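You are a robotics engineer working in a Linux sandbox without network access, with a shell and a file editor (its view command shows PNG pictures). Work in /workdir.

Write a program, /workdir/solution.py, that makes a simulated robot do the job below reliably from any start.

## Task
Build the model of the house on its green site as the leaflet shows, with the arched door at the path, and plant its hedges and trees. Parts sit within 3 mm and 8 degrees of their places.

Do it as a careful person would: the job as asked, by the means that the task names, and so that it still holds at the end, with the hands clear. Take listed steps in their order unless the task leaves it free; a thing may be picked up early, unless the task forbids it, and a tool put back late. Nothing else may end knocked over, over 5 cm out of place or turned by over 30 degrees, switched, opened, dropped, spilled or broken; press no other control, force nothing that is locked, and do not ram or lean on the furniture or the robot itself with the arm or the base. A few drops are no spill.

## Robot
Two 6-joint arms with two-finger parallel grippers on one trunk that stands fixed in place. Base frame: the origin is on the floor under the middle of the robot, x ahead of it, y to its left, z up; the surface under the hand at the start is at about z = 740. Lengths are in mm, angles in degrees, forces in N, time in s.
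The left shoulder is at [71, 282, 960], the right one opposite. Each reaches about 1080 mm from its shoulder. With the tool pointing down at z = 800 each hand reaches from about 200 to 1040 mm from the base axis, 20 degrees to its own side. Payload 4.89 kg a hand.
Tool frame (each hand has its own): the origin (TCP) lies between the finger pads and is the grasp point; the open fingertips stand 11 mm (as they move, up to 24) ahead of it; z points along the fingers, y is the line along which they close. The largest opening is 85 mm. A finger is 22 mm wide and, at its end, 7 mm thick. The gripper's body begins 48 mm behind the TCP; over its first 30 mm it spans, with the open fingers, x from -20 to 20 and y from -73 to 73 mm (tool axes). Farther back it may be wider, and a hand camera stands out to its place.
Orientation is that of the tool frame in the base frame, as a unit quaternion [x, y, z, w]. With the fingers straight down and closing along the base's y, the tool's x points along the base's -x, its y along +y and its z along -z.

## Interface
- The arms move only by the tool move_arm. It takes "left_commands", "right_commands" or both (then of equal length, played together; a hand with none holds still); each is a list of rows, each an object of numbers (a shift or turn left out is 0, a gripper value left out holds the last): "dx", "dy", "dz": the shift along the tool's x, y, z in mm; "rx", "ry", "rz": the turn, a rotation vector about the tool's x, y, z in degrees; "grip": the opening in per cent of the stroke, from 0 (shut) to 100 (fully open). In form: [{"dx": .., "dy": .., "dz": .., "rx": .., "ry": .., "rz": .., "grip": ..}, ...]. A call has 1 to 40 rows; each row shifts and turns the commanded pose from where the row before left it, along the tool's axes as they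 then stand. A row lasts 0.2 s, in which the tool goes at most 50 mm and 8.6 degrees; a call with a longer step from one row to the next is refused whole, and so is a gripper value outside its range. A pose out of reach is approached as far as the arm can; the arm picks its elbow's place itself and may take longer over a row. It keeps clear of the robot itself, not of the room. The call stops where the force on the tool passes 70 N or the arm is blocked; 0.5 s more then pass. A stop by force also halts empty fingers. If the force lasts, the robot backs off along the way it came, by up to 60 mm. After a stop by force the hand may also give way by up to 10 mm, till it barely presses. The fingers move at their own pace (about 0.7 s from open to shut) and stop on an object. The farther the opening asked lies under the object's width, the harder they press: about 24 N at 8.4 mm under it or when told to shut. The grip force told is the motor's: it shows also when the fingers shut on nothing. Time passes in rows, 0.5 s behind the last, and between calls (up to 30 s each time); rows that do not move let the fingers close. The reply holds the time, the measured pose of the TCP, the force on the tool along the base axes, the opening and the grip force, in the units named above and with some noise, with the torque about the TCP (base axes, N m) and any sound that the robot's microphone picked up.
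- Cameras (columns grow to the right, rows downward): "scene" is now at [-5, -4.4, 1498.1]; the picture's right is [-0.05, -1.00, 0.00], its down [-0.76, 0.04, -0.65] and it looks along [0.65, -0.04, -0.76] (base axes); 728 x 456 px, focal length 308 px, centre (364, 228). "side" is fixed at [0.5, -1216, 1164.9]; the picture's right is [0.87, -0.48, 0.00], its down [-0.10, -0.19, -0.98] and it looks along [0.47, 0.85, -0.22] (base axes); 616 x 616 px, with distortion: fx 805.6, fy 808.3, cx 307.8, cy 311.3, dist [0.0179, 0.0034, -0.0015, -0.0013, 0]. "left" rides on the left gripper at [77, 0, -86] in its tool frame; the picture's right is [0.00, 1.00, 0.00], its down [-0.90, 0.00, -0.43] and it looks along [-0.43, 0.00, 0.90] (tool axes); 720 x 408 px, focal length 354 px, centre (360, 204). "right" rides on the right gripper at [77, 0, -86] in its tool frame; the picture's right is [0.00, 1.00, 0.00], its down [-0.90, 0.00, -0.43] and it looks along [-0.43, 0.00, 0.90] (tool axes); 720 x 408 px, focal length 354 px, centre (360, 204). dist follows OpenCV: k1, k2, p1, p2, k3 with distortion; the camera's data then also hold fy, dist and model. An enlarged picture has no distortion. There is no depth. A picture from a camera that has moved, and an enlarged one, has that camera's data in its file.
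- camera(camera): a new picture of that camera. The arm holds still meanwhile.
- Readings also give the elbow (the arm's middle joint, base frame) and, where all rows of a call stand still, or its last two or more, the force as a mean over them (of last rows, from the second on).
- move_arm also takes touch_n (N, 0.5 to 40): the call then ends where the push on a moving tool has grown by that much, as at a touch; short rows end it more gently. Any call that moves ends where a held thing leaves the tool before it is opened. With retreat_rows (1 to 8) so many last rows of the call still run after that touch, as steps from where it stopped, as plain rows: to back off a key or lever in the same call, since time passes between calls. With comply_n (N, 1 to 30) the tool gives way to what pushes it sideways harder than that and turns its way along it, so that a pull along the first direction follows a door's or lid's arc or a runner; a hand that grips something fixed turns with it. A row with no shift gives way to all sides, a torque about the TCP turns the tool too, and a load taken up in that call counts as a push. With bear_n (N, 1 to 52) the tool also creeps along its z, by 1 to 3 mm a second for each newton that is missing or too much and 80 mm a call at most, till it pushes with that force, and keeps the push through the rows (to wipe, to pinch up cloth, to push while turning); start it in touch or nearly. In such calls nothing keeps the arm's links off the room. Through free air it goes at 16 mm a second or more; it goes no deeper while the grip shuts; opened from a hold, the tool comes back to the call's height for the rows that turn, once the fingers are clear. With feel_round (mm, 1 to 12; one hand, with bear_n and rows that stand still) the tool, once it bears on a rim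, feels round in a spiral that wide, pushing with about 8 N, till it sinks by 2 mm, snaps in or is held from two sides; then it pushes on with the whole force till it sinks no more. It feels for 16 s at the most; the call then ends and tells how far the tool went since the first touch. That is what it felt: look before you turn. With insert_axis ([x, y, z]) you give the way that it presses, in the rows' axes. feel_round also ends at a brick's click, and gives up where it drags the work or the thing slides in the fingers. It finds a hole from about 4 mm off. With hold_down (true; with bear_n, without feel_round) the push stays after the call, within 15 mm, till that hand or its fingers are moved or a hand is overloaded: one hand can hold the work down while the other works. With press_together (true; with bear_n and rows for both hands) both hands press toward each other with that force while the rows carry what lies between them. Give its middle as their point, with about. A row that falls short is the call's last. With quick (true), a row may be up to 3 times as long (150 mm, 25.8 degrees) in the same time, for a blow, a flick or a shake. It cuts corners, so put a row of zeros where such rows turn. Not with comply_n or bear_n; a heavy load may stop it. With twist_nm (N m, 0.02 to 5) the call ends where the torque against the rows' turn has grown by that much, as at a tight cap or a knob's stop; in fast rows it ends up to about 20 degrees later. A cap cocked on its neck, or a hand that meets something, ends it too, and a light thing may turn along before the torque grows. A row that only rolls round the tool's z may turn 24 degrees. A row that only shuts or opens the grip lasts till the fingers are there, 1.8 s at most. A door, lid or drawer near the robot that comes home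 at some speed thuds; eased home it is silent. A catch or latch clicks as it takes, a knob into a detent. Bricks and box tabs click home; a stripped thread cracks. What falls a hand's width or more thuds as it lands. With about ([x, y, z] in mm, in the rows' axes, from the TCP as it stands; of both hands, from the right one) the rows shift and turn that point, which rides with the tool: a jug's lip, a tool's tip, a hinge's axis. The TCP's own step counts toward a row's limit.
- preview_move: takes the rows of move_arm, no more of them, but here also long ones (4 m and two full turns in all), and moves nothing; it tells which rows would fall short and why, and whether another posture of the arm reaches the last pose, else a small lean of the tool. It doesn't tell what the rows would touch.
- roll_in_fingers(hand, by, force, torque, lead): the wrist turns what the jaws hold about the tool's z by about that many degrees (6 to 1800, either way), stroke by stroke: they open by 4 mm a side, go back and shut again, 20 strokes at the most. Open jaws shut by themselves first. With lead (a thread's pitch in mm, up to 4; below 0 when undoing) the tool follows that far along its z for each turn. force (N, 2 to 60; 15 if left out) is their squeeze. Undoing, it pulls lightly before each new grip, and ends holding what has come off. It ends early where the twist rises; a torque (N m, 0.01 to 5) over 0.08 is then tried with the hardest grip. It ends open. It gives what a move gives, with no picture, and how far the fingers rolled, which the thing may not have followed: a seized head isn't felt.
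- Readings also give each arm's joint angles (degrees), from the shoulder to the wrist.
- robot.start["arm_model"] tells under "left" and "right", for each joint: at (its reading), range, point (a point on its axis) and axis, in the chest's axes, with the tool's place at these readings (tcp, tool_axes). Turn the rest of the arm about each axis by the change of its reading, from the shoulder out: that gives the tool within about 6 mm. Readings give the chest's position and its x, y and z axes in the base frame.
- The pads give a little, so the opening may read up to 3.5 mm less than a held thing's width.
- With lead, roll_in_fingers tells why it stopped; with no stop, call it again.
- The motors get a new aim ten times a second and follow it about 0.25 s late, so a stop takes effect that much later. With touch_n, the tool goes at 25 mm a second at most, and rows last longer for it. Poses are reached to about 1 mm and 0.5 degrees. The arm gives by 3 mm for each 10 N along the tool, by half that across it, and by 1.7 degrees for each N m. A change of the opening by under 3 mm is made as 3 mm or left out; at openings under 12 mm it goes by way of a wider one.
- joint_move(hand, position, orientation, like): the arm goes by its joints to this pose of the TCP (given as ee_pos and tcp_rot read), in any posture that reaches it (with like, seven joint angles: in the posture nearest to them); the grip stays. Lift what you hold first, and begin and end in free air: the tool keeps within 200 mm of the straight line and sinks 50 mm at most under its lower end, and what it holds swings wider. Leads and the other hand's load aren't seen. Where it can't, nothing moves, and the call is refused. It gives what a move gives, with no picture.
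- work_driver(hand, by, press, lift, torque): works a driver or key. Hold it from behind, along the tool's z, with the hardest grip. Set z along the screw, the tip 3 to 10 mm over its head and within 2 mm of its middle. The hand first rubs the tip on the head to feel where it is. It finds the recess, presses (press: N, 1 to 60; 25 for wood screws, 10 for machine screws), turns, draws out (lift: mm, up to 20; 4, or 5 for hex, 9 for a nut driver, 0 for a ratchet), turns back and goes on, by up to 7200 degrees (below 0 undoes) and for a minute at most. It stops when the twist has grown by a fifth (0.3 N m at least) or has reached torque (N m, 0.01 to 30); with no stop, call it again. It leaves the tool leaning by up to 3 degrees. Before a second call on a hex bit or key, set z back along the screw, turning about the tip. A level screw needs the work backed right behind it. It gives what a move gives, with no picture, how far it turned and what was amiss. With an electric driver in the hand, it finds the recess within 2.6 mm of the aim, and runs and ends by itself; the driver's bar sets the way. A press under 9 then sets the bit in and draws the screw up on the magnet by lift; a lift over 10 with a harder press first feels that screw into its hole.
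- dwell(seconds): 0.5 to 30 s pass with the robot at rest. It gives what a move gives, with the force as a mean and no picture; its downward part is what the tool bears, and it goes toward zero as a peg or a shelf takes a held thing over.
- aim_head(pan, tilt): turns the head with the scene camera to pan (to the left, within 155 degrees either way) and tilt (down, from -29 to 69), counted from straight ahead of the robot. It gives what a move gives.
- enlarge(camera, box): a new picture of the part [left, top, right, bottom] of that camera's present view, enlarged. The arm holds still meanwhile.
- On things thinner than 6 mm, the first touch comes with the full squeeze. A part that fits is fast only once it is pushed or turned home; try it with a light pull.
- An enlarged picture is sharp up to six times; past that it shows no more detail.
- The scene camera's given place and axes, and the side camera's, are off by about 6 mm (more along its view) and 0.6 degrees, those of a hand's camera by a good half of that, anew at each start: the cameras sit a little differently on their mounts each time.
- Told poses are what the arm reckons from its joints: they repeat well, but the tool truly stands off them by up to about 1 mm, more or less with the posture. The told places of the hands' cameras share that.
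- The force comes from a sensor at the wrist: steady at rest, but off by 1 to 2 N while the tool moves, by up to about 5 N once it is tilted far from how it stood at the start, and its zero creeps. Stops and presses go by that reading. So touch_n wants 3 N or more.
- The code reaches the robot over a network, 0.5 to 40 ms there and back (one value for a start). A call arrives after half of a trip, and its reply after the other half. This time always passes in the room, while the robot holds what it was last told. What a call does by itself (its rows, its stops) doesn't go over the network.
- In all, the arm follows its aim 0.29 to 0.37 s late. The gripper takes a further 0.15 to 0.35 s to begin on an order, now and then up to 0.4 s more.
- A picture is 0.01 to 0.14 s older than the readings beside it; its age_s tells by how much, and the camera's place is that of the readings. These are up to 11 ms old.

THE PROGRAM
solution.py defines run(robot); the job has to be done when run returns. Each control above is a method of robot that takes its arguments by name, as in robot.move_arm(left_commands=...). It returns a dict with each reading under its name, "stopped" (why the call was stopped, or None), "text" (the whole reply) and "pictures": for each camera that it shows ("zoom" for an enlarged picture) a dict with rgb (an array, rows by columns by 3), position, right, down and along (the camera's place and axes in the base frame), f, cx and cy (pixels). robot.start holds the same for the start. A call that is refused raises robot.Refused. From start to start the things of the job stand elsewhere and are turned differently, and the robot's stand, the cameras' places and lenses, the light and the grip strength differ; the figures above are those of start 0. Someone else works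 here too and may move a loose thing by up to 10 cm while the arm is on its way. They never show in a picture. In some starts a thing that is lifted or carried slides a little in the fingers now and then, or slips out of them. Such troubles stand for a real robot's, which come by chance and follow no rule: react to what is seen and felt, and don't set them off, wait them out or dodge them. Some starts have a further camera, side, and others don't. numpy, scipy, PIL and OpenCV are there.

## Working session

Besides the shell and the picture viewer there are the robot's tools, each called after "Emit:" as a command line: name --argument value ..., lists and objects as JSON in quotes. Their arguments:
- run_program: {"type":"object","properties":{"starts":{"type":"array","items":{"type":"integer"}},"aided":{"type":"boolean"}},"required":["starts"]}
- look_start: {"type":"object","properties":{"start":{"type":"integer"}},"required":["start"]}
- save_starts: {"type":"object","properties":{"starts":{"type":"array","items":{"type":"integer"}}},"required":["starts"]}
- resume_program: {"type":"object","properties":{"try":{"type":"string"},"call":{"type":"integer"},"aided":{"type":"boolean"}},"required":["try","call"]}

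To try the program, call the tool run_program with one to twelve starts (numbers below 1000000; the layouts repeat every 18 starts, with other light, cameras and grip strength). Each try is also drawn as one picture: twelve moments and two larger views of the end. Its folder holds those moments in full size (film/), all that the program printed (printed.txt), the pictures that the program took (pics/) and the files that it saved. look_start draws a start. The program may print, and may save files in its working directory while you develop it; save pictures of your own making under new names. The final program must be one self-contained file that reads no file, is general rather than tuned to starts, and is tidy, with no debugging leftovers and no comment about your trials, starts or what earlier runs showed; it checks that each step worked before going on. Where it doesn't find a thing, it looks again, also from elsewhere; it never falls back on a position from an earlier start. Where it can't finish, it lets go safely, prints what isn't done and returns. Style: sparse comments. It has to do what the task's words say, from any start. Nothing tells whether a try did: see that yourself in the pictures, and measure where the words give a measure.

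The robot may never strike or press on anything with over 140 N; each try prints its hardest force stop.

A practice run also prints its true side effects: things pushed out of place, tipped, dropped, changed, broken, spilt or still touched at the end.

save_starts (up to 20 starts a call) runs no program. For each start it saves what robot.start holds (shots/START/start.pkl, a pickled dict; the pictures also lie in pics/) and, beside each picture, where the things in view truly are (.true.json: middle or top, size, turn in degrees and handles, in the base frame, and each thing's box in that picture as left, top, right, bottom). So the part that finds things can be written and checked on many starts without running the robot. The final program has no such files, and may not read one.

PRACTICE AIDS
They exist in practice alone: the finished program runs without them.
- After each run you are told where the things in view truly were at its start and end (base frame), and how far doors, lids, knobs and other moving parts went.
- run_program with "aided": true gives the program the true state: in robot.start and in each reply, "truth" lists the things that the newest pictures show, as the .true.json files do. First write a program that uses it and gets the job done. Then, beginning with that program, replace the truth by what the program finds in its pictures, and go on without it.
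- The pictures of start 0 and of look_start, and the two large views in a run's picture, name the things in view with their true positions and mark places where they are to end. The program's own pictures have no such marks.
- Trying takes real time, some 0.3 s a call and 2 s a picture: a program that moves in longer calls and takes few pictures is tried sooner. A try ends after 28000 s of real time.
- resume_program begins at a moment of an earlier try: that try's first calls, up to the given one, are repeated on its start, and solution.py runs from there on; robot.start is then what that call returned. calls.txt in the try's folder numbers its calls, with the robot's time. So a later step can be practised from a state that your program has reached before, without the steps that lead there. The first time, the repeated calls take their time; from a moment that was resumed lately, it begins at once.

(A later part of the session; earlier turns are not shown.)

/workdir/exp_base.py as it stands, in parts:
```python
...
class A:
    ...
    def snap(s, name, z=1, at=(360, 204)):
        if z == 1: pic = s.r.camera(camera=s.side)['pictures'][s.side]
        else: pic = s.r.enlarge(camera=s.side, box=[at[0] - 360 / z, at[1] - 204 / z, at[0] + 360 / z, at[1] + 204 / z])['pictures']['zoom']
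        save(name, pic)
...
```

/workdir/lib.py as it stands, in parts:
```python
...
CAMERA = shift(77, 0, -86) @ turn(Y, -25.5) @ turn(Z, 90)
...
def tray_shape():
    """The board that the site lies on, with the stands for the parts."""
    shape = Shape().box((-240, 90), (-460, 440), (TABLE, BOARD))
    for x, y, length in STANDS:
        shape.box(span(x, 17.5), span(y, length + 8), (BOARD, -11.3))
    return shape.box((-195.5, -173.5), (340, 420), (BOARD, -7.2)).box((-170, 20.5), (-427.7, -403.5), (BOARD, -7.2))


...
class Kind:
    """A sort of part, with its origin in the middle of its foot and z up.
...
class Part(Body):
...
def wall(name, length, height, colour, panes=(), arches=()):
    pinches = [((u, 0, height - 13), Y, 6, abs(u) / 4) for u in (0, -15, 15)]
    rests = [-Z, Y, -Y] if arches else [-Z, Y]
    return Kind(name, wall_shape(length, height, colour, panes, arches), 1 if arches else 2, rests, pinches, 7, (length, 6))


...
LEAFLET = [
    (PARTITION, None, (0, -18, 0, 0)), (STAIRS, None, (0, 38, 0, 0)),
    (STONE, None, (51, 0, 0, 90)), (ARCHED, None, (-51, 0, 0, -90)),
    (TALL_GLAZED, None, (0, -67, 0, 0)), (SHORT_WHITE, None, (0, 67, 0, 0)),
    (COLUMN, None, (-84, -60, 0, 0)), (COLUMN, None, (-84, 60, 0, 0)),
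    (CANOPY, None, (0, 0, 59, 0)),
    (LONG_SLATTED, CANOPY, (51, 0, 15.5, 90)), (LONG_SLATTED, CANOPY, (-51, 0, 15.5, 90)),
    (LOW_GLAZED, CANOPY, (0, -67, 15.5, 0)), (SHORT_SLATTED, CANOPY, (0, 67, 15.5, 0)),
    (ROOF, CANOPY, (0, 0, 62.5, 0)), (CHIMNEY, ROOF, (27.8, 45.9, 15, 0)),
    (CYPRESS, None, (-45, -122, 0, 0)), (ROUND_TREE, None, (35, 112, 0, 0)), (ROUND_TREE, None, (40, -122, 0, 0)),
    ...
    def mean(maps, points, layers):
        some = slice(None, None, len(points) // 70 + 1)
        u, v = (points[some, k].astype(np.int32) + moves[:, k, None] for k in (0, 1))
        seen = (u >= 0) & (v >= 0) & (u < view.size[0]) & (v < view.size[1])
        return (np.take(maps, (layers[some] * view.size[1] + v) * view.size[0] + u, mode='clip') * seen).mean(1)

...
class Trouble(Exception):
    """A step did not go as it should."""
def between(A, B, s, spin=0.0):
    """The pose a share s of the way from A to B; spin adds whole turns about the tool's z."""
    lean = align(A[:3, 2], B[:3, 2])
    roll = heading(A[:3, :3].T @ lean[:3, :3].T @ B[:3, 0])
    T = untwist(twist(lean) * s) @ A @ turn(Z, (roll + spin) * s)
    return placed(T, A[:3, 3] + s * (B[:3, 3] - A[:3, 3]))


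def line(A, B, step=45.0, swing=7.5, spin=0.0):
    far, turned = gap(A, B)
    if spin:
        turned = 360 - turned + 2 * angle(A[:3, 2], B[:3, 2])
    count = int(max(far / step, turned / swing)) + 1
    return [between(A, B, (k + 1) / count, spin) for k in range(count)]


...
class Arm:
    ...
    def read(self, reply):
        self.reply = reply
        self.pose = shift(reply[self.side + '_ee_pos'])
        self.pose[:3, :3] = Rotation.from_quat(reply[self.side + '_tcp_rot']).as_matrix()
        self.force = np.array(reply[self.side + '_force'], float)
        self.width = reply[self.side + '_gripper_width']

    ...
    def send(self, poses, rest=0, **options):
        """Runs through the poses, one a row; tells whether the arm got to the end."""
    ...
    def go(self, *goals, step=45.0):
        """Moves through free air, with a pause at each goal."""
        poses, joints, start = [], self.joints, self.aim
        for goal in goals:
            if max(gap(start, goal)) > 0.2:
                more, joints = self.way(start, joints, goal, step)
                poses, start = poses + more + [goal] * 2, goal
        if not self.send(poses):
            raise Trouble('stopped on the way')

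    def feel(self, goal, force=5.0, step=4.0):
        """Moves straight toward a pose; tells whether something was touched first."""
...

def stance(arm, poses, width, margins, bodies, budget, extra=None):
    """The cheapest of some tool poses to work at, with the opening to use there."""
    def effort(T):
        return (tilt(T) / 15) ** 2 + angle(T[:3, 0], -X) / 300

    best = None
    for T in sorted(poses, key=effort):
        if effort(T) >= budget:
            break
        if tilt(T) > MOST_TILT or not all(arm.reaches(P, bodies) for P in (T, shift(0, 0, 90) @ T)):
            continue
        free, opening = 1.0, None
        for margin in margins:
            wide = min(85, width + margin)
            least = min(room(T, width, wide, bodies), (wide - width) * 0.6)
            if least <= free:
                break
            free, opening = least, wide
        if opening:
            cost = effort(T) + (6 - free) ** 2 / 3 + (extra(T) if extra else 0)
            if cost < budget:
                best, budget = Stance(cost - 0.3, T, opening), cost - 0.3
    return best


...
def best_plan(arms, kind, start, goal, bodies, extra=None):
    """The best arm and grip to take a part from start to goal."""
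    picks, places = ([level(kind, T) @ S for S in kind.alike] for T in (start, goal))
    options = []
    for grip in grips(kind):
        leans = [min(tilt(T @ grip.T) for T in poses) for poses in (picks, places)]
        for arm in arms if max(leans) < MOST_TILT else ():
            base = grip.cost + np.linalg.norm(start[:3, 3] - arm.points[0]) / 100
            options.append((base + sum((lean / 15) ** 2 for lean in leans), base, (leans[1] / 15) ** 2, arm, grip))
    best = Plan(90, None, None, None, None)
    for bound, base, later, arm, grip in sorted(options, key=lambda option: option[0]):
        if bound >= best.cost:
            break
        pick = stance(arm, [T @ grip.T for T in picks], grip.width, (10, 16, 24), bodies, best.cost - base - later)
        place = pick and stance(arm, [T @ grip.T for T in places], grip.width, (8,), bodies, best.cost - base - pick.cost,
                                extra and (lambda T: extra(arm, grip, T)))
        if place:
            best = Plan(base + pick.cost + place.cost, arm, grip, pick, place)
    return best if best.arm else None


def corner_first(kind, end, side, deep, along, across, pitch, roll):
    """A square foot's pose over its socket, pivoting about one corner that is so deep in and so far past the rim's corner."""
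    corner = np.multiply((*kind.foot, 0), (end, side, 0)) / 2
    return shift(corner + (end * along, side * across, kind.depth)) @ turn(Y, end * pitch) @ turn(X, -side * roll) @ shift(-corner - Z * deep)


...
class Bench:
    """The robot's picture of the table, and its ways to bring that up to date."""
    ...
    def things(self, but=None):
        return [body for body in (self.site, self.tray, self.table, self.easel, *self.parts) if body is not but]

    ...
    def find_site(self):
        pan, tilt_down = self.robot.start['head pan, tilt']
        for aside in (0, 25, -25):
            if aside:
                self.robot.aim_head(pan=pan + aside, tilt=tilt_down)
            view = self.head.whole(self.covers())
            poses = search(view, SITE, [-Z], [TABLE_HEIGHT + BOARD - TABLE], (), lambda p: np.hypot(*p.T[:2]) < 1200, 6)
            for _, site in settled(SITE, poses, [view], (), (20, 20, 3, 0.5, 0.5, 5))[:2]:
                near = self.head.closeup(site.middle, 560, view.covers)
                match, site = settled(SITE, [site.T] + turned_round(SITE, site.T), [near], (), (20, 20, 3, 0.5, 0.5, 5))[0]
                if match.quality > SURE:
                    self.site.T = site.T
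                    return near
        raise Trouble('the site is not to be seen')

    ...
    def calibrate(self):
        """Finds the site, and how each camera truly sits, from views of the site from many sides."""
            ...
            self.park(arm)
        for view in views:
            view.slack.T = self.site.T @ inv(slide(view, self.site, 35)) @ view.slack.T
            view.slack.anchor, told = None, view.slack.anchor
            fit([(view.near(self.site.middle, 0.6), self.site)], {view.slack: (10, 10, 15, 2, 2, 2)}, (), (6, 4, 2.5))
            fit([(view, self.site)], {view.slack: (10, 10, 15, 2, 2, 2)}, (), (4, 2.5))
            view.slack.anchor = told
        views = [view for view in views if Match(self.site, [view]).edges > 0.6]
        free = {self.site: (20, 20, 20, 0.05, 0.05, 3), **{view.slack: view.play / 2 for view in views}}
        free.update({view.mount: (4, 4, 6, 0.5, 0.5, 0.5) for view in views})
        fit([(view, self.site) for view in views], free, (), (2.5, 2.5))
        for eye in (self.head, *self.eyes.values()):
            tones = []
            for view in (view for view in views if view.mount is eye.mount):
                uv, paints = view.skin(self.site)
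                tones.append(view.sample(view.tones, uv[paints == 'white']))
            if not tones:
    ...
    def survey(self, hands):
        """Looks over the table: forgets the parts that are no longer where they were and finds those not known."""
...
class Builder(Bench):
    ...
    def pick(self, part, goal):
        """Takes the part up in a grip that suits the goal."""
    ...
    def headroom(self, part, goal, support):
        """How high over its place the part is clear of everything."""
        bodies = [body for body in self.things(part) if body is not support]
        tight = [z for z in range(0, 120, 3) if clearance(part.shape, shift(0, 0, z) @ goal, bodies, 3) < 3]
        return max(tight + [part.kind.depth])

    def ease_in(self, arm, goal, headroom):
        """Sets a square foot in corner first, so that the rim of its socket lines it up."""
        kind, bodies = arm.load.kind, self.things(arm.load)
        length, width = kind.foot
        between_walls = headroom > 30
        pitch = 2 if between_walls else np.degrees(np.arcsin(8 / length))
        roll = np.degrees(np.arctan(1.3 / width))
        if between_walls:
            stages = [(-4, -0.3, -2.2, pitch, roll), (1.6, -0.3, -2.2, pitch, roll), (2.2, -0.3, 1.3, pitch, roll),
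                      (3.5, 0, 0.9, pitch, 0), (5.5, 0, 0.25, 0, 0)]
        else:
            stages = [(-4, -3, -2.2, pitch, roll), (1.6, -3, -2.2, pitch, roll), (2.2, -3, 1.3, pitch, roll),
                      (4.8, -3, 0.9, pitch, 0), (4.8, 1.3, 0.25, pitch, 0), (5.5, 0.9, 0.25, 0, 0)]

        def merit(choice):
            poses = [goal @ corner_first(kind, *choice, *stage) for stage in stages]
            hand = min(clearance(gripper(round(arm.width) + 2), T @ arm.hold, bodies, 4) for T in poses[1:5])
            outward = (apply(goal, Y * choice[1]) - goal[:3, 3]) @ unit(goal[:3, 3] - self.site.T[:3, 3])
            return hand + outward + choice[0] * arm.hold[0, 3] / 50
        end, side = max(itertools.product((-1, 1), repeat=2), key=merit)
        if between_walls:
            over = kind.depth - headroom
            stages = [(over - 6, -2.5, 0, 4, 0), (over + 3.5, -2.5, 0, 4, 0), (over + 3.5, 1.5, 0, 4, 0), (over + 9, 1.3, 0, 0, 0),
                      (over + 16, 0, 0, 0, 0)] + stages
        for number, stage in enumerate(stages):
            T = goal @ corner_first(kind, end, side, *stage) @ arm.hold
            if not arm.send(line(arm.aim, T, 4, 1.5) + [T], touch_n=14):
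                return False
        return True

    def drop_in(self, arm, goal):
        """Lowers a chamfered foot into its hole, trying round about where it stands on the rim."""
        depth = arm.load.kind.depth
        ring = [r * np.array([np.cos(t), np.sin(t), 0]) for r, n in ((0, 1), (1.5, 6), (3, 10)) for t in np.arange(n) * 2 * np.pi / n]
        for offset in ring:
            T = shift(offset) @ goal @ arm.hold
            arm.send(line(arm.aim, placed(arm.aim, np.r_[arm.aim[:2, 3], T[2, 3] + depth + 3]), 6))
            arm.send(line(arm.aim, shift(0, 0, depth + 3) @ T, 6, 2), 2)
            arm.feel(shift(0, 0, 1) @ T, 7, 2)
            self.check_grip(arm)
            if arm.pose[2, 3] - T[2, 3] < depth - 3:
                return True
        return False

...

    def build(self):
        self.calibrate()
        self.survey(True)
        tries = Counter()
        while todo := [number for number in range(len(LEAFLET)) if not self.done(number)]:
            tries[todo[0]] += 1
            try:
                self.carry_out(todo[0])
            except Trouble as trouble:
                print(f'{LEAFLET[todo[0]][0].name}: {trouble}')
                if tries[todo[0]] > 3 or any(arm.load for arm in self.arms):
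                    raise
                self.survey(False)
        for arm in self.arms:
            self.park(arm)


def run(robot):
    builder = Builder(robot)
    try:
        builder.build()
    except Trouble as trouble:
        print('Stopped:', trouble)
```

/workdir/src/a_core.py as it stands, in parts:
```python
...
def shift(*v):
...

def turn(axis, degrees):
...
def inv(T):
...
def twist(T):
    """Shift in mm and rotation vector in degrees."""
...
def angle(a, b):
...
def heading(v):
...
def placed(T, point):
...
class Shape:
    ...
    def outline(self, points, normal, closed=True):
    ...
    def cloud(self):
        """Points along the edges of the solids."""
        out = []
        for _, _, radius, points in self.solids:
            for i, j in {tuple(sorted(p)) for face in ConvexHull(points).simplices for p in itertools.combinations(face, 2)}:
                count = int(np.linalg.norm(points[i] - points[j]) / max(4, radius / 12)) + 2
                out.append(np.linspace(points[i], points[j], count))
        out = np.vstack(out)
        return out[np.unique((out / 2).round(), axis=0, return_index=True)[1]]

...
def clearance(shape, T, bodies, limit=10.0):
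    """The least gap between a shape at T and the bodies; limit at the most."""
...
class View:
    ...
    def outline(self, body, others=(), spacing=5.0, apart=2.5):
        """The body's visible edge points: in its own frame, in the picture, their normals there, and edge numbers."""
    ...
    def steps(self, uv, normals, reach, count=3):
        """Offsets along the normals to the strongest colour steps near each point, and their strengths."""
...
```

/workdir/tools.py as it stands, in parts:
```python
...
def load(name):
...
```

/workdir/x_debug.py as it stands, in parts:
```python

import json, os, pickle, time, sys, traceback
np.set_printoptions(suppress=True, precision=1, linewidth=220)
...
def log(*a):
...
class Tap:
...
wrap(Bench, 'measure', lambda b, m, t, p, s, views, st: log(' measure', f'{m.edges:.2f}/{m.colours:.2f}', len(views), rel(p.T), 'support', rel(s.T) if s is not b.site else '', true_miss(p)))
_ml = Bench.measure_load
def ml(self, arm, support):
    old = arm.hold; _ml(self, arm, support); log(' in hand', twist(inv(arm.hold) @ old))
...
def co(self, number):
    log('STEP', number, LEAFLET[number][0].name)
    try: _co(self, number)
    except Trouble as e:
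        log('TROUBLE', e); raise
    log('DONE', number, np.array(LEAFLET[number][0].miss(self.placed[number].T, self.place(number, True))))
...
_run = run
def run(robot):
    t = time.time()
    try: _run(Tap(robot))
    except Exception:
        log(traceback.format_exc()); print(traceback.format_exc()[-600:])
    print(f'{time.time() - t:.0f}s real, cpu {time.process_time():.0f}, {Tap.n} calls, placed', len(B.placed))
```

```bash
cd /workdir; grep -v "send . [0-9]*  miss" runs/014_start1/log.txt | cut -c1-170 | head -130
```

```text
[26] CAL 7s [699.8, -50.03, 773.77, 0.05, -0.21, 0.08] easel [134.6  62.6 -24.4  -0.6  -0.   -0.9] [-2.6  6.7  1.1 -0.3  0.2 -0.1] [ 0.2 -4.4  5.4 -0.7  0.1 -0.1] [-1.2  
[39] SURVEY 75s missing []
[39]     canopy floor [  20.9 -272.2  -22.4] tilt 0 [ 0.1 -0.1 -0.3  0. ]
[39]     roof [-170.  -272.1  -21.9] tilt 0 [ 0.2 -0.3 -0.5  0. ]
[39]     staircase [-243.4  386.6  -21.6] tilt 1 [-0.4 -0.1  0.1  0. ]
[39]     hedge [-218.9   20.   -20.8] tilt 1 [-0.  -0.2 -0.1  0. ]
[39]     hedge [-218.8   20.   -20.8] tilt 1 [-0.  -0.2 -0.1  0. ]
[39]     round tree [  57.7 -425.4  -17.5] tilt 75 
[39]     chimney [-134.   285.7  -21.9] tilt 2 [-0.   0.1 -0.4  0. ]
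[39] STEP 0 partition
[39]  plan 0s left 5.9 [ 0.  0. 31.] pick 0.0 t0 o16 place 0.2 t0
[43]  inspect 1s [-109.   383.7  -19.2   -0.5    0.4  -89.9] [-0.5 -0.5 -0.6  0. ]
[43]  plan 0s left 5.9 [ 0.  0. 31.] pick -0.0 t0 o16 place 0.2 t0
[47]  inspect 1s [-108.8  383.7  -19.     0.1    0.1  -90. ] [-0.5 -0.6 -0.3  0. ]
[47]  plan 0s left 5.9 [ 0.  0. 31.] pick -0.0 t0 o16 place 0.2 t0
[48]   grip 16 15.7 [-0.4  0.4 -0.4] 
[50]   send l 16 6 miss [-1.9  0.7  0.1] [-0.2 -0.1  0.2] F [-0.5  0.2 -0.2] T [-3 -8  3] w 15.7 
[51]   grip 0 5.9 [ 2.8  0.5 -0.2] 
[56]  measure 0.95/0.76 3 [  0.4 -16.8   8.7   0.4  -0.4   0.7] support  [-0.1 -0.  -0.5  0. ]
[56]  in hand [-0.1  0.3  6.9 -0.2 -0.2 -0.3]
[60]  measure 0.95/0.71 3 [ -0.3 -17.3  15.6  -0.1   0.3   0.5] support  [-0.5 -0.3 -0.6  0. ]
[60]  in hand [ 0.   0.1  0.2 -0.1  0.2 -0.2]
[61]   send l 11 14 miss [0.1 0.8 0.2] [0.1 0.  0.4] F [-0.4  0.7  0.2] T [-9 -6 -1] w 5.9 
[62]   send l 3 14 miss [0.5 1.1 0.2] [0.  0.  0.4] F [-0.9 -0.5  2. ] T [-2 -3  2] w 5.9 
[63]   send l 2 14 miss [-0.1  1.4 -0.5] [0.3 0.  0.3] F [-0.4  2.4  0.1] T [-7 -3 -4] w 5.9 
[64]   send l 10 14 miss [ 0.   1.1 -0.1] [0.2 0.2 0.4] F [-0.7  0.4 -0.3] T [ -4 -14  -1] w 5.9 
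[65]   send l 3 14 miss [0.9 0.8 0. ] [ 0.2 -0.2  0.4] F [ 1.6 -0.3  0.4] T [ -2 -23   1] w 5.9 
[66]   send l 7 14 miss [ 0.4  0.9 -0.1] [ 0.1 -0.   0.4] F [ 1.   0.3 -0.1] T [ -6 -17   2] w 5.9 
[67]   send l 3 8 miss [0.  0.3 0. ] [0.1 0.1 0.4] F [-1.5  0.1  0.8] T [-3 -4  1] w 5.9 
[70]  measure 0.94/0.77 3 [  0.4 -17.9  -8.4  -0.2   0.1   0.5] support  [ 0.2  0.2 -0.6  0. ]
[70]  in hand [-0.5  0.1 -0.1  0.3  0.  -0.1]
[71]   grip 14 14.0 [-0.4  0.1 -0.2] 
[75]  measure 0.96/0.78 3 [  0.4 -18.   -8.3  -0.2  -0.1   0. ] support  [ 0.1  0.  -0.5  0. ]
[75] DONE 0 [1.3 0.2]
[75] STEP 1 staircase
[75]  plan 1s left 6.7 [13.6  0.  18.5] pick 0.9 t15 o32 place 1.3 t15
[76]   grip 85 85.3 [-0.6  0.2 -0.4] 
[80]  inspect 17s [-243.3  386.9  -21.3    1.7   -1.   -44.1] [-0.8 -0.   0.4  0. ]
[80]  plan 0s left 6.7 [13.6  0.  18.5] pick 0.9 t16 o32 place 1.3 t15
[81]   grip 32 32.1 [-0.8 -0.2 -0.7] 
[83]   send l 16 6 miss [-2.4  0.  -0.5] [-0.1  0.   0.5] F [-1.1  0.2  0.8] T [ -1 -14   4] w 32.1 
[84]   grip 0 21.9 [-1.4  0.3  0.5] 
[89]  measure 0.72/0.39 3 [-5.2 38.6  8.1 -0.3 -4.3  0.4] support  [-8.7 -0.3 -7.7  2. ]
[89]  in hand [ 9.2  0.   4.4  0.  -4.4 -0.2]
[93]  measure 0.79/0.42 3 [ 7.5 39.6 21.8  0.4  0.7  0.6] support  [-0.6  0.4  0.2  2. ]
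[93]  in hand [-9.5  0.  -4.6 -0.3  1.  -0. ]
[97]  measure 0.77/0.50 3 [-0.5 39.1 15.7  0.1 -0.5  0.3] support  [-1.2 -0.   0.   1. ]
[97]  in hand [ 0.3 -0.1 -0.2 -0.1 -0.7  0.2]
[100]   send l 4 7 miss [0.  0.2 0.8] [-0.1 -0.1  0.1] F [ 0.4 -2.6  2.2] T [-12 -17  -6] w 21.9 
[101]   send l 2 8 miss [0.  0.3 2.4] [-0.1 -0.1  0.2] F [-1.7 -1.4  4.4] T [-14 -19  -4] w 21.9 
[104]  measure 0.77/0.47 3 [ 0.2 38.1 -5.1 -0.2 -0.   0.2] support  [-0.2  0.1  0.2  1. ]
[104]  in hand [-0.1 -0.  -0.   0.1  0.1 -0. ]
[105]   grip 30 30.5 [-1.4  0.5 -0.2] 
[109]  measure 0.89/0.42 3 [-0.2 37.7 -6.  -0.9  0.2 -0.5] support  [-0.4  0.1  0.3  0. ]
[109] DONE 1 [0.2 1.1]
[109] STEP 2 stone wall
[109]  plan 0s left 7.8 [ 0.  0. 39.] pick 0.0 t2 o16 place 0.5 t0
[110]   grip 85 84.8 [-0.9 -0.1 -0.5] 
[114]  inspect 1s [ 20.5 241.8 -19.4   0.   -0.1 -90. ] [-0.2 -0.2 -0.3  0. ]
[114]  plan 0s left 7.8 [ 0.  0. 39.] pick 0.0 t0 o16 place 0.5 t0
[115]   grip 16 15.9 [-0.8  0.3 -0.2] 
[117]   send l 16 6 miss [-1.8  1.  -1.3] [ 0.1 -0.   0.3] F [-0.7 -0.1  0.6] T [  3 -11   2] w 15.9 
[118]   grip 0 5.9 [2.2 0.5 0.2] 
[123]  measure 0.94/0.70 3 [ 51.7   0.6   9.2   0.6  -0.6 -89.7] support  [-0.1 -0.4  0.2  0. ]
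[123]  in hand [-1.  -0.4  5.6 -0.6 -0.1 -0. ]
[127]  measure 0.94/0.68 3 [ 51.1   1.6  14.8   0.2  -0.2 -89.8] support  [-0.4 -0.4 -0.2  0. ]
[127]  in hand [ 0.1  0.  -0.2 -0.1 -0.   0. ]
[128]   send l 10 14 miss [-0.7  1.5 -1.4] [-0.1 -0.1  0.6] F [-0.2  0.3 -0.4] T [-5 -3  4] w 5.9 
[129]   send l 3 14 miss [0.1 2.  0.2] [ 0.3 -0.3  0.5] F [ 0.6 -0.8  3.4] T [18  3  0] w 5.9 
[130]   send l 2 14 miss [-0.9  1.9 -0.3] [0.4 0.1 0.7] F [-1.1  0.2  2.8] T [15  5  6] w 5.9 
[131]   send l 10 14 miss [-0.2  1.4 -1.3] [-0.  -0.   0.3] F [-0.7  0.6 -0.6] T [ -7 -11   3] w 5.9 
[132]   send l 3 14 miss [-0.3 -1.  -0.9] [-0.6 -0.1  0. ] F [-0.1 -4.2  0.6] T [-28 -20  -2] w 5.9 
[133]   send l 4 14 miss [-0.1 -0.5 -0.5] [-0.3 -0.1  0.2] F [-1.2 -3.7  2. ] T [-24  -8   1] w 5.9 
[134]   send l 3 8 miss [0.1 0.6 0.7] [-0.5 -0.1  0.1] F [-1.1 -2.1  3.1] T [-26  -7  -1] w 5.9 
[137]  measure 0.95/0.64 3 [ 51.3   0.3  -8.1   0.1   0.1 -89.8] support  [-0.   0.2 -0.1  0. ]
[137]  in hand [-0.4  0.1  0.3  0.1  0.6 -0.1]
[138]   grip 14 14.0 [-0.4  0.4  0. ] 
[142]  measure 0.94/0.68 3 [ 51.5   0.3  -8.2   0.3  -0.4 -89.8] support  [-0.1  0.3 -0.2  0. ]
[142] DONE 2 [1.2 0.5]
[142] STEP 3 arched wall
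[142]  plan 0s left 8.2 [ 0.  0. 39.] pick 0.0 t1 o16 place 0.5 t0
[143]   grip 85 85.3 [-0.3  0.3 -0.3] 
[147]  inspect 1s [ 63.4 241.6 -19.1   0.2  -0.3 -90.1] [-0.3 -0.3  0.1  0. ]
[147]  plan 0s left 8.2 [ 0.  0. 39.] pick 0.0 t0 o16 place 0.5 t0
[148]   grip 16 16.5 [-0.7  0.2 -0.3] 
[150]   send l 16 6 miss [-1.6  1.2 -2.1] [-0.1 -0.3  0.2] F [-0.7  0.3  0.6] T [ -4 -11   3] w 16.5 
[151]   grip 0 5.9 [2.  0.7 0.2] 
[156]  measure 0.97/0.82 3 [-51.2  -0.1  16.6   0.6  -0.5 -89.7] support  [ 0.  -0.3  0.2  0. ]
[156]  in hand [-1.3 -0.4 -2.1 -0.6  0.1 -0.2]
[157]   send l 10 14 miss [-0.9  0.7 -1.4] [0.1 0.  0.3] F [-0.8  0.4 -0.4] T [ -5 -12   0] w 5.9 
[158]   send l 3 14 miss [-1.1  1.  -1.8] [0.1 0.  0.3] F [-1.3 -0.2  0. ] T [  5 -12   5] w 5.9 
[159]   send l 2 14 miss [ 0.3  1.5 -1.5] [ 0.1 -0.4 -0. ] F [ 2.1 -0.4 -0.3] T [ -2 -32 -17] w 5.9 
[160]   send l 10 14 miss [ 0.2  1.3 -1.8] [ 0.2 -0.3  0.2] F [ 2.5 -0.8  0. ] T [  0 -41   0] w 5.9 
[161]   send l 3 14 miss [-0.4 -0.8 -1.9] [-0.3 -0.3  0.2] F [ 3.1 -3.3 -0.2] T [-26 -27  -3] w 5.9 
[162]   send l 4 14 miss [-0.3 -0.3 -0.9] [-0.3 -0.3  0.3] F [ 3.1 -2.1  1. ] T [-23 -26   2] w 5.9 
[163]   send l 3 8 miss [-0.5  0.3  0.4] [ 0.1 -0.1  0.3] F [2.1 0.2 4.5] T [ -7 -17   2] w 5.9 
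[166]  measure 0.95/0.78 3 [-51.1   0.5  -8.    0.2   0.1 -90. ] support  [-0.4 -0.8 -0.4  0. ]
[166]  in hand [ 0.   0.3 -0.1  0.   0.1  0.2]
[167]   grip 14 14.0 [-0.2  0.4  0.3] 
[171]  measure 0.96/0.83 3 [-51.1   0.4  -8.    0.2  -0.  -90. ] support  [ 0.6 -0.8 -0.4  0. ]
[171] DONE 3 [1.1 0.2]
[171] STEP 4 tall glazed wall
[171]  plan 0s left 7.2 [ 0.  0. 39.] pick 0.0 t2 o16 place 0.2 t0
[172]   grip 85 85.3 [-0.5 -0.2  0. ] 
[176]  inspect 1s [ 20.  383.5 -19.2  -0.1  -0.1 -90.2] [-0.7 -0.4 -0.1  0. ]
[176]  plan 0s left 7.1 [ 0.  0. 39.] pick -0.0 t0 o16 place 0.2 t0
[180]  inspect 1s [ 20.9 384.  -19.7   0.4  -0.3 -90. ] [-0.1 -0.  -0.5  0. ]
[180]  plan 0s left 7.2 [ 0.  0. 39.] pick 0.0 t1 o16 place 0.2 t0
[184]  inspect 1s [ 20.6 383.9 -19.3   0.4  -0.1 -90. ] [-0.4 -0.2 -0.2  0. ]
[184]  plan 0s left 7.1 [ 0.  0. 39.] pick 0.0 t1 o16 place 0.2 t0
[185]   grip 16 15.7 [-0.4 -0.2  0.2] 
[187]   send l 16 6 miss [-2.7  1.6 -1.7] [ 0.  -0.2  0.4] F [-0.4  0.4  0.5] T [-7 -5  3] w 15.7 
[188]   grip 0 5.9 [ 2.8 -0.1 -0.1] 
[193]  measure 0.95/0.80 3 [  1.3 -65.6  74.5  -0.   -0.2   0.3] support  [-0.4  0.3  0.3  0. ]
[193]  in hand [-1.4 -0.  -1.5 -0.  -0.2  0.1]
[194]   send l 4 14 miss [-0.2  1.5 -2.3] [0.1 0.1 0.3] F [-0.5  0.2  0.3] T [-1 -8  1] w 5.9 
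[195]   send l 4 14 miss [-0.   1.5 -0.8] [-0.   0.2  0.2] F [-0.4 -0.1  5.2] T [7 7 2] w 5.9 
[196]   send l 3 14 miss [-0.1  1.6 -0.9] [-0.   0.1  0.2] F [-0.4  0.   4.1] T [0 6 1] w 5.9 
[197]   send l 4 14 miss [-0.9  1.7 -0.7] [-0.1  0.3  0.3] F [-0.3 -0.1  4. ] T [ 0 15  2] w 5.9 
[198]   send l 3 14 miss [ 0.1  1.4 -1. ] [-0.1  0.3  0.3] F [0.1 0.4 4. ] T [ 6 11  0] w 5.9 
[199]   send l 12 14 miss [1.7 1.2 7.8] [-0.1 -0.4  0. ] F [2.6 0.  1.5] T [-3 -3 -1] w 5.9 STOP stopped in row 12 (left hand): the force on the tool changed by as muc
[204]  measure 0.96/0.77 3 [-19.2 -67.   83.4  -0.1  30.8   0.1] support  [ 0.1 -0.1 -0.5 30. ]
[204]  in hand [-12.9  -0.1  -1.   -0.1  31.   -0.3]
[208]  measure 0.94/0.73 3 [ -0.1 -66.2  73.7  -0.    0.1   0.7] support  [ 0.5  0.7 -0.6  0. ]
[208]  in hand [ 0.5  0.3  0.5 -0.3 -0.  -0.6]
[209]   send l 4 14 miss [-0.4  0.2 -0.9] [ 0.  -0.   0.3] F [-1.1  0.   0.2] T [  3 -13   3] w 5.9 
[210]   send l 4 14 miss [-0.1 -0.2  1.8] [-0.1  0.1  0.2] F [-1.4  0.2  5.1] T [ 5 -4  2] w 5.9 
[211]   send l 2 14 miss [-0.7  0.1  1.6] [-0.1  0.1  0.3] F [-1.7 -0.5  4.1] T [  6 -12   6] w 5.9 
[212]   send l 4 14 miss [-1.2 -0.8  1.2] [-0.  -0.1  0.2] F [-1.9  0.3  4.6] T [ 6 -7  3] w 5.9 
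[213]   send l 3 14 miss [-1.2 -0.7  1.8] [-0.   0.1  0.2] F [-1.3  0.7  4.2] T [ 2 -2 -1] w 5.9 
```

```bash
cd /workdir; grep "send . [0-9]*  miss" runs/014_start1/log.txt | cut -c1-62 | head -44; cat > t.py <<'E'
from dev import *
f=open('runs/014_start1/replies.pkl','rb'); R=[]
while True:
    try: R.append(pickle.load(f))
    except EOFError: break
print(R[50]['text'][:700]); print(R[50]['left_tcp_rot'],R[50]['left_ee_pos'])
last={}
for i,r in enumerate(R[:130]):
    for s in ('left','right'):
        if s+'_ee_pos' in r:
            T=shift(r[s+'_ee_pos']); T[:3,:3]=Rotation.from_quat(r[s+'_tcp_rot']).as_matrix(); last[s]=T
        if s in r['pictures'] and s=='left':
            p=r['pictures'][s]; C=shift(p['position']); C[:3,:3]=Rotation.from_matrix(np.c_[p['right'],p['down'],p['along']]).as_matrix()
            print(i,s,twist(inv(last[s])@C@inv(CAMERA)))
print([(t['name'],t['centre']) for t in R[179]['truth']])
E
python3 t.py
```

```text
[1]   send l 15  miss [-0.1 -0.1  0.3] [0. 0. 0.] F [ 0.1 -0.4
[2]   send r 19  miss [ 0.5 -0.4 -0.4] [0. 0. 0.] F [0.5 0.1 0
[6]   send l 19  miss [ 0.3  0.2 -0.2] [-0.1  0.1  0.2] F [-0.
[8]   send l 12  miss [0.5 0.1 0.7] [-0.1  0.   0.3] F [-0.8  
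[10]   send l 7  miss [ 0.5  0.8 -0. ] [0.1 0.1 0.2] F [ 0.3  
[12]   send l 13  miss [ 0.7  0.5 -0.2] [0.  0.2 0.1] F [ 0.1 
[14]   send l 20  miss [-0.2  0.3  0.2] [-0.1 -0.2  0.1] F [-1
[15]   send r 17  miss [-0.  -0.4 -0.2] [0.1 0.1 0.2] F [-0.1 
[17]   send r 12  miss [-0.2 -0.4  0.6] [ 0.  -0.1 -0. ] F [ 0
[19]   send r 7  miss [ 0.3 -0.3  0.2] [ 0.1  0.2 -0.1] F [0.4
[21]   send r 13  miss [-0.3 -0.5 -0.2] [-0.   0.   0.1] F [-0
[23]   send r 20  miss [-0.4 -0.9 -0.1] [-0.1  0.  -0.1] F [ 0
[30]   send l 13  miss [-0.1  0.3  0.1] [-0.1  0.   0.1] F [ 0
[32]   send l 9  miss [-0.3  0.4 -0.1] [-0.1  0.   0.1] F [-0.
[34]   send l 13  miss [-0.5  0.5  0.7] [-0.  -0.   0.2] F [-1
[35]   send r 13  miss [-0.2 -0.8  0.1] [0.  0.  0.2] F [0.3 0
[37]   send r 9  miss [-0.6 -0.7 -0.4] [0.1 0.  0.3] F [0.4 1.
[39]   send r 13  miss [-0.1 -0.6 -0.4] [-0.2  0.1  0.1] F [ 0
[40]   send l 24  miss [-1.1  0.5 -0.3] [ 0.  -0.   0.2] F [-0
[44]   send l 26  miss [-2.   0.6  0.2] [0.  0.  0.2] F [-0.5 
[49]   send l 3  miss [-2.   1.  -0.2] [-0.2 -0.1  0.2] F [-0.
[52]   send l 6  miss [-2.   1.1 -0. ] [-0.2 -0.1  0.2] F [-0.
[53]   send l 22  miss [-0.1  0.6 -0.4] [ 0.2 -0.1  0.4] F [-0
[57]   send l 3  miss [-0.   0.7 -0.2] [-0.2  0.1  0.3] F [-0.
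[72]   send l 8  miss [ 0.3  1.3 -0.8] [0.1 0.1 0.4] F [-0.9  
[77]   send l 13  miss [-2.5 -0.9 -0.2] [ 0.  -0.1  0.5] F [-1
[82]   send l 3  miss [-2.6 -0.3 -0.7] [-0.1  0.   0.5] F [-1.
[85]   send l 6  miss [-2.3  0.  -0.7] [-0.1  0.   0.5] F [-0.
[86]   send l 23  miss [-0.8  0.9 -0.8] [-0.2  0.   0.2] F [-0
[90]   send l 9  miss [-0.5  1.4 -0.7] [ 0.1 -0.3  0.5] F [-0.
[94]   send l 3  miss [-0.6  1.1 -0.3] [-0.1  0.2  0.5] F [-1.
[98]   send l 3  miss [-0.6  1.2 -0.6] [-0.1  0.2  0.5] F [-0.
[99]   send l 1  miss [-0.9  1.2 -0.7] [ 0.1 -0.   0.3] F [-0.
[106]   send l 8  miss [-0.7  1.  -0.3] [-0.1 -0.3  0.2] F [-0
[111]   send l 15  miss [-1.8  0.7 -0.6] [-0.  -0.3  0.6] F [-
[116]   send l 3  miss [-1.8  1.3 -0.4] [ 0.1 -0.   0.3] F [-0
[119]   send l 6  miss [-1.9  1.  -1.2] [ 0.1 -0.   0.3] F [-0
[120]   send l 17  miss [ 0.2  1.5 -1.2] [ 0.1 -0.1  0.2] F [-
[124]   send l 3  miss [-0.3  1.5 -1.4] [ 0.1 -0.2  0.3] F [-0
[139]   send l 8  miss [-0.7  1.5 -1.4] [-0.1 -0.2  0.2] F [-0
[144]   send l 8  miss [-1.5  1.5 -1.6] [-0.1  0.   0.1] F [-0
[149]   send l 3  miss [-2.   1.6 -1.6] [-0.1 -0.3  0.2] F [-0
[152]   send l 6  miss [-2.   1.4 -1.9] [0.  0.1 0.2] F [-0.7 
[153]   send l 18  miss [-0.7  1.1 -1.4] [-0.  -0.1  0.1] F [-
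clock: 119.2
left_ee_pos: [588.5, 334.1, 810.2]
left_tcp_rot: [0.705, 0.709, 0.001, 0.002]
left_force: [-0.5, 0.2, -0.2]
left_wrist_torque: [-0.03, -0.08, 0.03]
left_gripper_width: 15.7
left_finger_force: 0.1
left_joint angles: [-5.3, 22.8, 0.0, 117.1, 140.1, 89.9, -95.0]
left_elbow: [225.2, 428.1, 1352.1]
right_ee_pos: [559.0, -445.4, 1119.2]
right_tcp_rot: [-0.565, 0.777, 0.164, 0.225]
right_force: [-0.1, -1.8, -0.6]
right_wrist_torque: [0.27, -0.01, 0.06]
right_gripper_width: 85.3
right_finger_force: 0.1
right_joint angles: [-34.0, -3.3, 0.0, 99.6, 86.4, 59.2, -108.8]
right_elbow: [43.9, -400.0, 1384.0]
left joints allow a turn about the tool's z of: [80.0, -270.0]
chest position: [-0.2, 
[0.705, 0.709, 0.001, 0.002] [588.5, 334.1, 810.2]
0 left [ 0.31  0.27  0.01  0.13  0.01 -0.05]
7 left [ 0.26 -0.07 -0.1   0.01 -0.   -0.1 ]
9 left [ 0.39  0.09 -0.22  0.13 -0.03 -0.1 ]
11 left [ 0.27 -0.29 -0.16  0.11 -0.07 -0.01]
13 left [ 0.15  0.48  0.04  0.04  0.07 -0.1 ]
31 left [ 0.38  0.35 -0.02  0.07  0.05 -0.07]
33 left [ 0.19 -0.01 -0.35  0.13  0.04 -0.01]
43 left [-0.27  0.44 -0.1  -0.03  0.15 -0.09]
47 left [ 0.06 -0.26 -0.23 -0.   -0.1  -0.06]
56 left [ 0.37  0.14 -0.18  0.14 -0.08 -0.13]
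60 left [ 0.61  0.2  -0.01  0.03  0.02 -0.01]
70 left [-0.    0.17 -0.39  0.11  0.05 -0.07]
75 left [ 0.41  0.02 -0.28  0.14  0.06 -0.08]
80 left [ 0.25 -0.14 -0.13  0.06  0.04 -0.13]
89 left [ 0.33  0.16 -0.38  0.13  0.04 -0.06]
93 left [ 0.6  -0.02 -0.39  0.09  0.02  0.01]
97 left [ 0.42  0.22  0.1   0.17  0.01 -0.06]
104 left [ 0.63  0.18 -0.25  0.08 -0.03 -0.07]
109 left [ 0.52  0.46  0.    0.1   0.04 -0.07]
114 left [-0.28 -0.44 -0.06  0.01 -0.07 -0.02]
123 left [-0.29 -0.5  -0.31  0.08 -0.09  0.  ]
127 left [ 0.02 -0.43 -0.1  -0.   -0.1   0.  ]
[('arched wall', [648.0, -49.0, 799.0]), ('stone wall', [751.0, -49.0, 799.0]), ('long slatted wall', [677.0, 192.0, 782.0]), ('long slatted wall', [634.0, 192.0, 782.0]), ('short white wall', [763.0, 334.0, 788.0]), ('tall glazed wall', [720.0, 334.0, 788.0]), ('short slatted wall', [677.0, 334.0, 782.0]), ('low glazed wall', [634.0, 334.0, 782.0]), ('partition', [700.0, -68.0, 795.0]), ('staircase', [700.0, -12.0, 795.0]), ('porch column', [515.0, 356.0, 790.0]), ('porch column', [515.0, 304.0, 790.0]), ('canopy floor', [703.0, -322.0, 777.0]), ('flat roof', [530.0, -322.0, 768.0]), ('chimney', [565.0, 235.0, 774.0]), ('hedge', [481.0, -30.0, 764.0])]
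```

```bash
cd /workdir; cat > ed.py <<'E'
class Ed:
    def __init__(self,p): self.p='/workdir/'+p; self.s=open(self.p).read()
    def rep(self,a,b):
        assert self.s.count(a)==1,(self.s.count(a),a)
        self.s=self.s.replace(a,b); return self
    def cut(self,a,b,new):
        i=self.s.index(a); j=self.s.index(b,i) if b else len(self.s); self.s=self.s[:i]+new+self.s[j:]; return self
    def __enter__(self): return self
    def __exit__(self,t,*a):
        if t is None: open(self.p,'w').write(self.s)
E
python3 - <<'E'
from ed import Ed
with Ed('src/a_core.py') as e:
    e.rep("out.append(np.linspace(points[i], points[j], count))\n","out.append(np.linspace(points[i], points[j], count))\n            out.append([points.mean(0)])\n")
    e.rep('"""Points along the edges of the solids."""','"""Points along the edges of the solids, and their middles."""')
with Ed('src/b_parts.py') as e:
    e.rep("rests, pinches, 7, (length, 6))","rests, pinches, 8, (length, 6))").rep("(0, 0, 59, 0)","(0, 0, 58, 0)").rep("(0, 0, 62.5, 0)","(0, 0, 61.5, 0)")
with Ed('src/d_arms.py') as e:
    e.rep("""            raise Trouble('stopped on the way')
""","""            raise Trouble('stopped on the way')
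        self.aim = between(self.aim, self.pose, 0.75)
""")
    e.rep('"""Moves through free air, with a pause at each goal."""','"""Moves through free air, with a pause at each goal, and takes out the drift of the aim."""')
with Ed('src/e_plan.py') as e:
    e.rep("def stance(arm, poses, width, margins, bodies, budget, extra=None):","def stance(arm, poses, width, margins, bodies, budget, facing_way, extra=None):")
    e.rep("angle(T[:3, 0], -X) / 300","angle(T[:3, 0], facing_way) * np.linalg.norm(facing_way) / 300")
    e.rep("bodies, best.cost - base - later)","bodies, best.cost - base - later, 3 * arm.aim[:3, 0])")
    e.rep("""best.cost - base - pick.cost,
                                extra""","""best.cost - base - pick.cost,
                                -X, extra""")
with Ed('src/f_bench.py') as e:
    e.rep("self.site.T = site.T\n","self.site.T = placed(turn(Z, heading(site.T[:3, 0])), site.T[:3, 3])\n")
    e.rep("free = {self.site: (20, 20, 20, 0.05, 0.05, 3),","free = {self.site: (20, 20, 20, 0.02, 0.02, 3),")
with Ed('src/g_build.py') as e:
    e.cut("        if between_walls:\n            over =","    def drop_in",'''        poses = [corner_first(kind, end, side, *stage) for stage in stages]
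        if between_walls:
            top = headroom - 2 - kind.depth
            entry = [(-5, -2.5, 4), (3, -2.5, 4), (3, 1.5, 4), (9, 1.3, 0), (16, 0, 0)]
            poses[:0] = [shift(0, 0, top) @ corner_first(kind, end, side, deep, along, 0, lean, 0) for deep, along, lean in entry]
        for pose in poses:
            T = goal @ pose @ arm.hold
            if not arm.send(line(arm.aim, T, 4, 1.5) + [T], touch_n=14):
                return False
        return True

''')
    e.rep("tight = [z for z in range(0, 120, 3) if clearance(part.shape, shift(0, 0, z) @ goal, bodies, 3) < 3]","tight = [z for z in range(120) if clearance(part.shape, shift(0, 0, z) @ goal, bodies, 2.5) < 2.5]")
E
cat > snap.py <<'E'


import pickle, json, os, time, sys, traceback
np.set_printoptions(suppress=True, precision=1, linewidth=220)
def _named():
    g = globals(); out = {}
    for k, v in list(g.items()):
        if isinstance(v, type) and v.__module__ == Kind.__module__: out[k] = v
        if isinstance(v, Kind): out[k] = v; out[k + '.shape'] = v.shape
    return out
def snapshot(b, name):
    ids = {id(v): k for k, v in _named().items()}; ids[id(b.robot)] = 'robot'; ids[id(b.tray.shape)] = 'tray'
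    class P(pickle.Pickler):
        def persistent_id(self, o):
            if isinstance(o, np.ndarray) and o.dtype == np.uint8 and o.ndim == 3: return ('rgb', o.shape)
            return ids.get(id(o))
    with open(name, 'wb') as f: P(f).dump(b)
def restore(name, robot):
    names = _named(); names['robot'] = robot; names['tray'] = tray_shape()
    class U(pickle.Unpickler):
        def persistent_load(self, k): return np.zeros(k[1], np.uint8) if isinstance(k, tuple) else names[k]
    return U(open(name, 'rb')).load()
def overlay(views, part, others, extra=()):
    ims = []
    for v in views:
        im = (255 * (v.rgb[:, :, ::-1] / 255.) ** 0.8).astype(np.uint8)
        for b, good in [(part, (255, 255, 0))] + [(x, (255, 0, 255)) for x in extra]:
            p, uv, n, _ = v.outline(b, others, 6)
            if len(p):
                for q, o in zip(uv, np.abs(v.steps(uv, n, 3)[0]).min(1)):
                    cv2.circle(im, (int(q[0] * 8 - 4), int(q[1] * 8 - 4)), 9, good if o < 1.6 else (0, 0, 255), -1, cv2.LINE_AA, 3)
        ims.append(cv2.resize(im, (660, 400), interpolation=cv2.INTER_AREA))
    return np.hstack(ims)
E
python3 - <<'E'
from ed import Ed
with Ed('x_debug.py') as e:
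    e.cut("import json","LOG =","os.makedirs('o', exist_ok=True)\n")
    e.rep("_ml = Bench.measure_load\n",'''_vo = Bench.views_of
def vo(self, *a, **k):
    global LAST
    LAST = _vo(self, *a, **k); return LAST
Bench.views_of = vo
def drawn(name, part):
    f = getattr(Bench, name)
    def g(self, *a):
        if name != 'measure': snapshot(self, f'o/{Tap.n}_{name}.pkl')
        try: return f(self, *a)
        finally:
            if part: cv2.imwrite(f'o/{Tap.n}.jpg', overlay(LAST, a[0], self.things(), [self.site]))
    setattr(Bench, name, g)
drawn('measure', 1); drawn('inspect', 1); drawn('measure_load', 0); drawn('survey', 0)
_ml = Bench.measure_load
''')
    e.rep("    log('STEP', number, LEAFLET[number][0].name)\n","    log('STEP', number, LEAFLET[number][0].name); snapshot(self, f'o/{Tap.n}_step.pkl')\n")
    e.rep("""    try: _run(Tap(robot))
""","""    try:
        if os.path.exists('/workdir/resume.txt'):
            global B
            name = open('/workdir/resume.txt').read().strip(); Tap.n = int(name.split('/')[-1].split('_')[0])
            B = restore(name, Tap(robot)); B.calibrate = lambda: None; B.assemble()
        else: _run(Tap(robot))
""").rep("; B.calibrate = lambda: None","")
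with Ed('src/g_build.py') as e:
    e.rep("""    def build(self):
        self.calibrate()
        self.survey(True)
""","""    def assemble(self):
""").rep("        builder.build()\n","        builder.calibrate()\n        builder.survey(True)\n        builder.assemble()\n")
E
cat > build.sh <<'E'
#!/bin/bash
# build.sh: debug build; build.sh final: the plain program
cd /workdir; cat src/[a-z]_*.py snap.py > lib.py
if [ "$1" = final ]; then cat src/[a-z]_*.py > solution.py; else cat lib.py x_debug.py > solution.py; fi
python3 -m py_compile solution.py
E
cat >> dev.py <<'E'
class Fake:
    def __init__(self,run,n):
        self.run,self.n,self.R=run,n,[]
        f=open(run+'/replies.pkl','rb')
        while True:
            try: self.R.append(pickle.load(f))
            except EOFError: break
        self.start=self.reply(0)
    def reply(self,n):
        r=dict(self.R[n]); r['pictures']={k:dict(v,rgb=cv2.imread(f'{self.run}/pics/{n+(n>0):03d}_{k}.png')[:,:,::-1].copy()) for k,v in r['pictures'].items()}
        return r
    def __getattr__(self,name):
        def call(**k):
            self.n+=1; return self.reply(self.n)
        return call
def state(run,n):
    run=glob.glob(f'runs/{run}*')[0]; return restore(glob.glob(f'{run}/o/{n}_*.pkl')[0],Fake(run,n))
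E
./build.sh; ls runs/014_start1/pics | sed -n '9,14p'; sed -n 3,5p runs/014_start1/calls.txt
```

```text
004_scene.json
004_scene.png
005_zoom.json
005_zoom.png
006_zoom.json
006_zoom.png
3 8.3 s camera
4 10.1 s enlarge
5 10.5 s enlarge
```

Emit:
run_program --starts '[1,4]' --aided true

```text
start 1: the program ran to its end; ended at 580 s after 389 calls; force stops 0; side effects: hm column0 is still touched; picture: runs/015_start1/film.png
truly, at the start (base frame, mm): arched wall middle [763.0, 192.0, 788.0], turned -90.0 degrees; stone wall middle [720.0, 192.0, 788.0], turned -90.0 degrees; long slatted wall middle [677.0, 192.0, 782.0], turned -90.0 degrees; long slatted wall middle [634.0, 192.0, 782.0], turned -90.0 degrees; short white wall middle [763.0, 334.0, 788.0], turned -90.0 degrees; tall glazed wall middle [720.0, 334.0, 788.0], turned -90.0 degrees; short slatted wall middle [677.0, 334.0, 782.0], turned -90.0 degrees; low glazed wall middle [634.0, 334.0, 782.0], turned -90.0 degrees; partition middle [591.0, 334.0, 784.0], turned -90.0 degrees; staircase middle [456.0, 336.0, 779.0], turned -136.0 degrees; porch column middle [515.0, 356.0, 790.0], turned -90.0 degrees; porch column middle [515.0, 304.0, 790.0], turned -90.0 degrees; canopy floor middle [703.0, -322.0, 777.0], turned -90.0 degrees; flat roof middle [530.0, -322.0, 768.0], turned -90.0 degrees; chimney middle [565.0, 235.0, 774.0], turned -90.0 degrees; hedge middle [481.0, -30.0, 764.0], turned 6.0 degrees
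truly, at the end (base frame, mm): arched wall middle [649.0, -50.0, 799.0], turned -90.0 degrees; stone wall middle [751.0, -50.0, 799.0], turned 90.0 degrees; long slatted wall middle [677.0, 192.0, 782.0], turned -90.0 degrees; long slatted wall middle [634.0, 192.0, 782.0], turned -90.0 degrees; short white wall middle [700.0, 17.0, 799.0], turned 180.0 degrees; tall glazed wall middle [700.0, -117.0, 799.0], turned 0.0 degrees; short slatted wall middle [677.0, 334.0, 782.0], turned -90.0 degrees; low glazed wall middle [634.0, 334.0, 782.0], turned -90.0 degrees; partition middle [700.0, -68.0, 795.0], turned 0.0 degrees; staircase middle [700.0, -12.0, 795.0], turned -90.0 degrees; porch column middle [615.0, 10.0, 797.0], turned -2.0 degrees; porch column middle [616.0, -110.0, 797.0], turned -90.0 degrees; canopy floor middle [703.0, -322.0, 777.0], turned -90.0 degrees; flat roof middle [530.0, -322.0, 768.0], turned -90.0 degrees; chimney middle [565.0, 235.0, 774.0], turned -90.0 degrees; hedge middle [481.0, -30.0, 764.0], turned 6.0 degrees
column: it does not sit right
column: the part in the hand is not made out
Stopped: the part in the hand is not made out
552s real, cpu 151, 389 calls, placed 7

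start 4: the program ran to its end; ended at 214 s after 107 calls; force stops 0; side effects: hm back is still touched; picture: runs/015_start4/film.png
truly, at the start (base frame, mm): arched wall middle [863.0, 292.0, 788.0], turned -90.0 degrees; stone wall middle [820.0, 292.0, 788.0], turned -90.0 degrees; long slatted wall middle [777.0, 292.0, 782.0], turned -90.0 degrees; long slatted wall middle [734.0, 292.0, 782.0], turned -90.0 degrees; short white wall middle [863.0, 434.0, 788.0], turned -90.0 degrees; tall glazed wall middle [820.0, 434.0, 788.0], turned -90.0 degrees; short slatted wall middle [777.0, 434.0, 782.0], turned -90.0 degrees; low glazed wall middle [734.0, 434.0, 782.0], turned -90.0 degrees; partition middle [691.0, 434.0, 784.0], turned -90.0 degrees; staircase middle [568.0, 176.0, 779.0], turned -107.0 degrees; porch column middle [615.0, 456.0, 790.0], turned -90.0 degrees; porch column middle [615.0, 404.0, 790.0], turned -90.0 degrees; canopy floor middle [796.0, -241.0, 777.0], turned 12.0 degrees; flat roof middle [630.0, -222.0, 768.0], turned -90.0 degrees; chimney middle [660.0, 402.0, 774.0], turned 128.0 degrees; hedge middle [575.0, 108.0, 764.0], turned -7.0 degrees
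truly, at the end (base frame, mm): arched wall middle [863.0, 292.0, 788.0], turned -90.0 degrees; stone wall middle [849.0, 53.0, 839.0], turned -90.0 degrees; long slatted wall middle [777.0, 292.0, 782.0], turned -90.0 degrees; long slatted wall middle [734.0, 292.0, 782.0], turned -90.0 degrees; short white wall middle [863.0, 434.0, 788.0], turned -90.0 degrees; tall glazed wall middle [820.0, 434.0, 788.0], turned -90.0 degrees; short slatted wall middle [777.0, 434.0, 782.0], turned -90.0 degrees; low glazed wall middle [734.0, 434.0, 782.0], turned -90.0 degrees; partition middle [800.0, 32.0, 795.0], turned 0.0 degrees; staircase middle [800.0, 88.0, 795.0], turned -90.0 degrees; porch column middle [615.0, 456.0, 790.0], turned -90.0 degrees; porch column middle [615.0, 404.0, 790.0], turned -90.0 degrees; canopy floor middle [796.0, -241.0, 777.0], turned 12.0 degrees; flat roof middle [630.0, -222.0, 768.0], turned -90.0 degrees; chimney middle [660.0, 402.0, 774.0], turned 128.0 degrees; hedge middle [575.0, 108.0, 764.0], turned -7.0 degrees
stone wall: out of reach
Stopped: out of reach
228s real, cpu 111, 107 calls, placed 2
```

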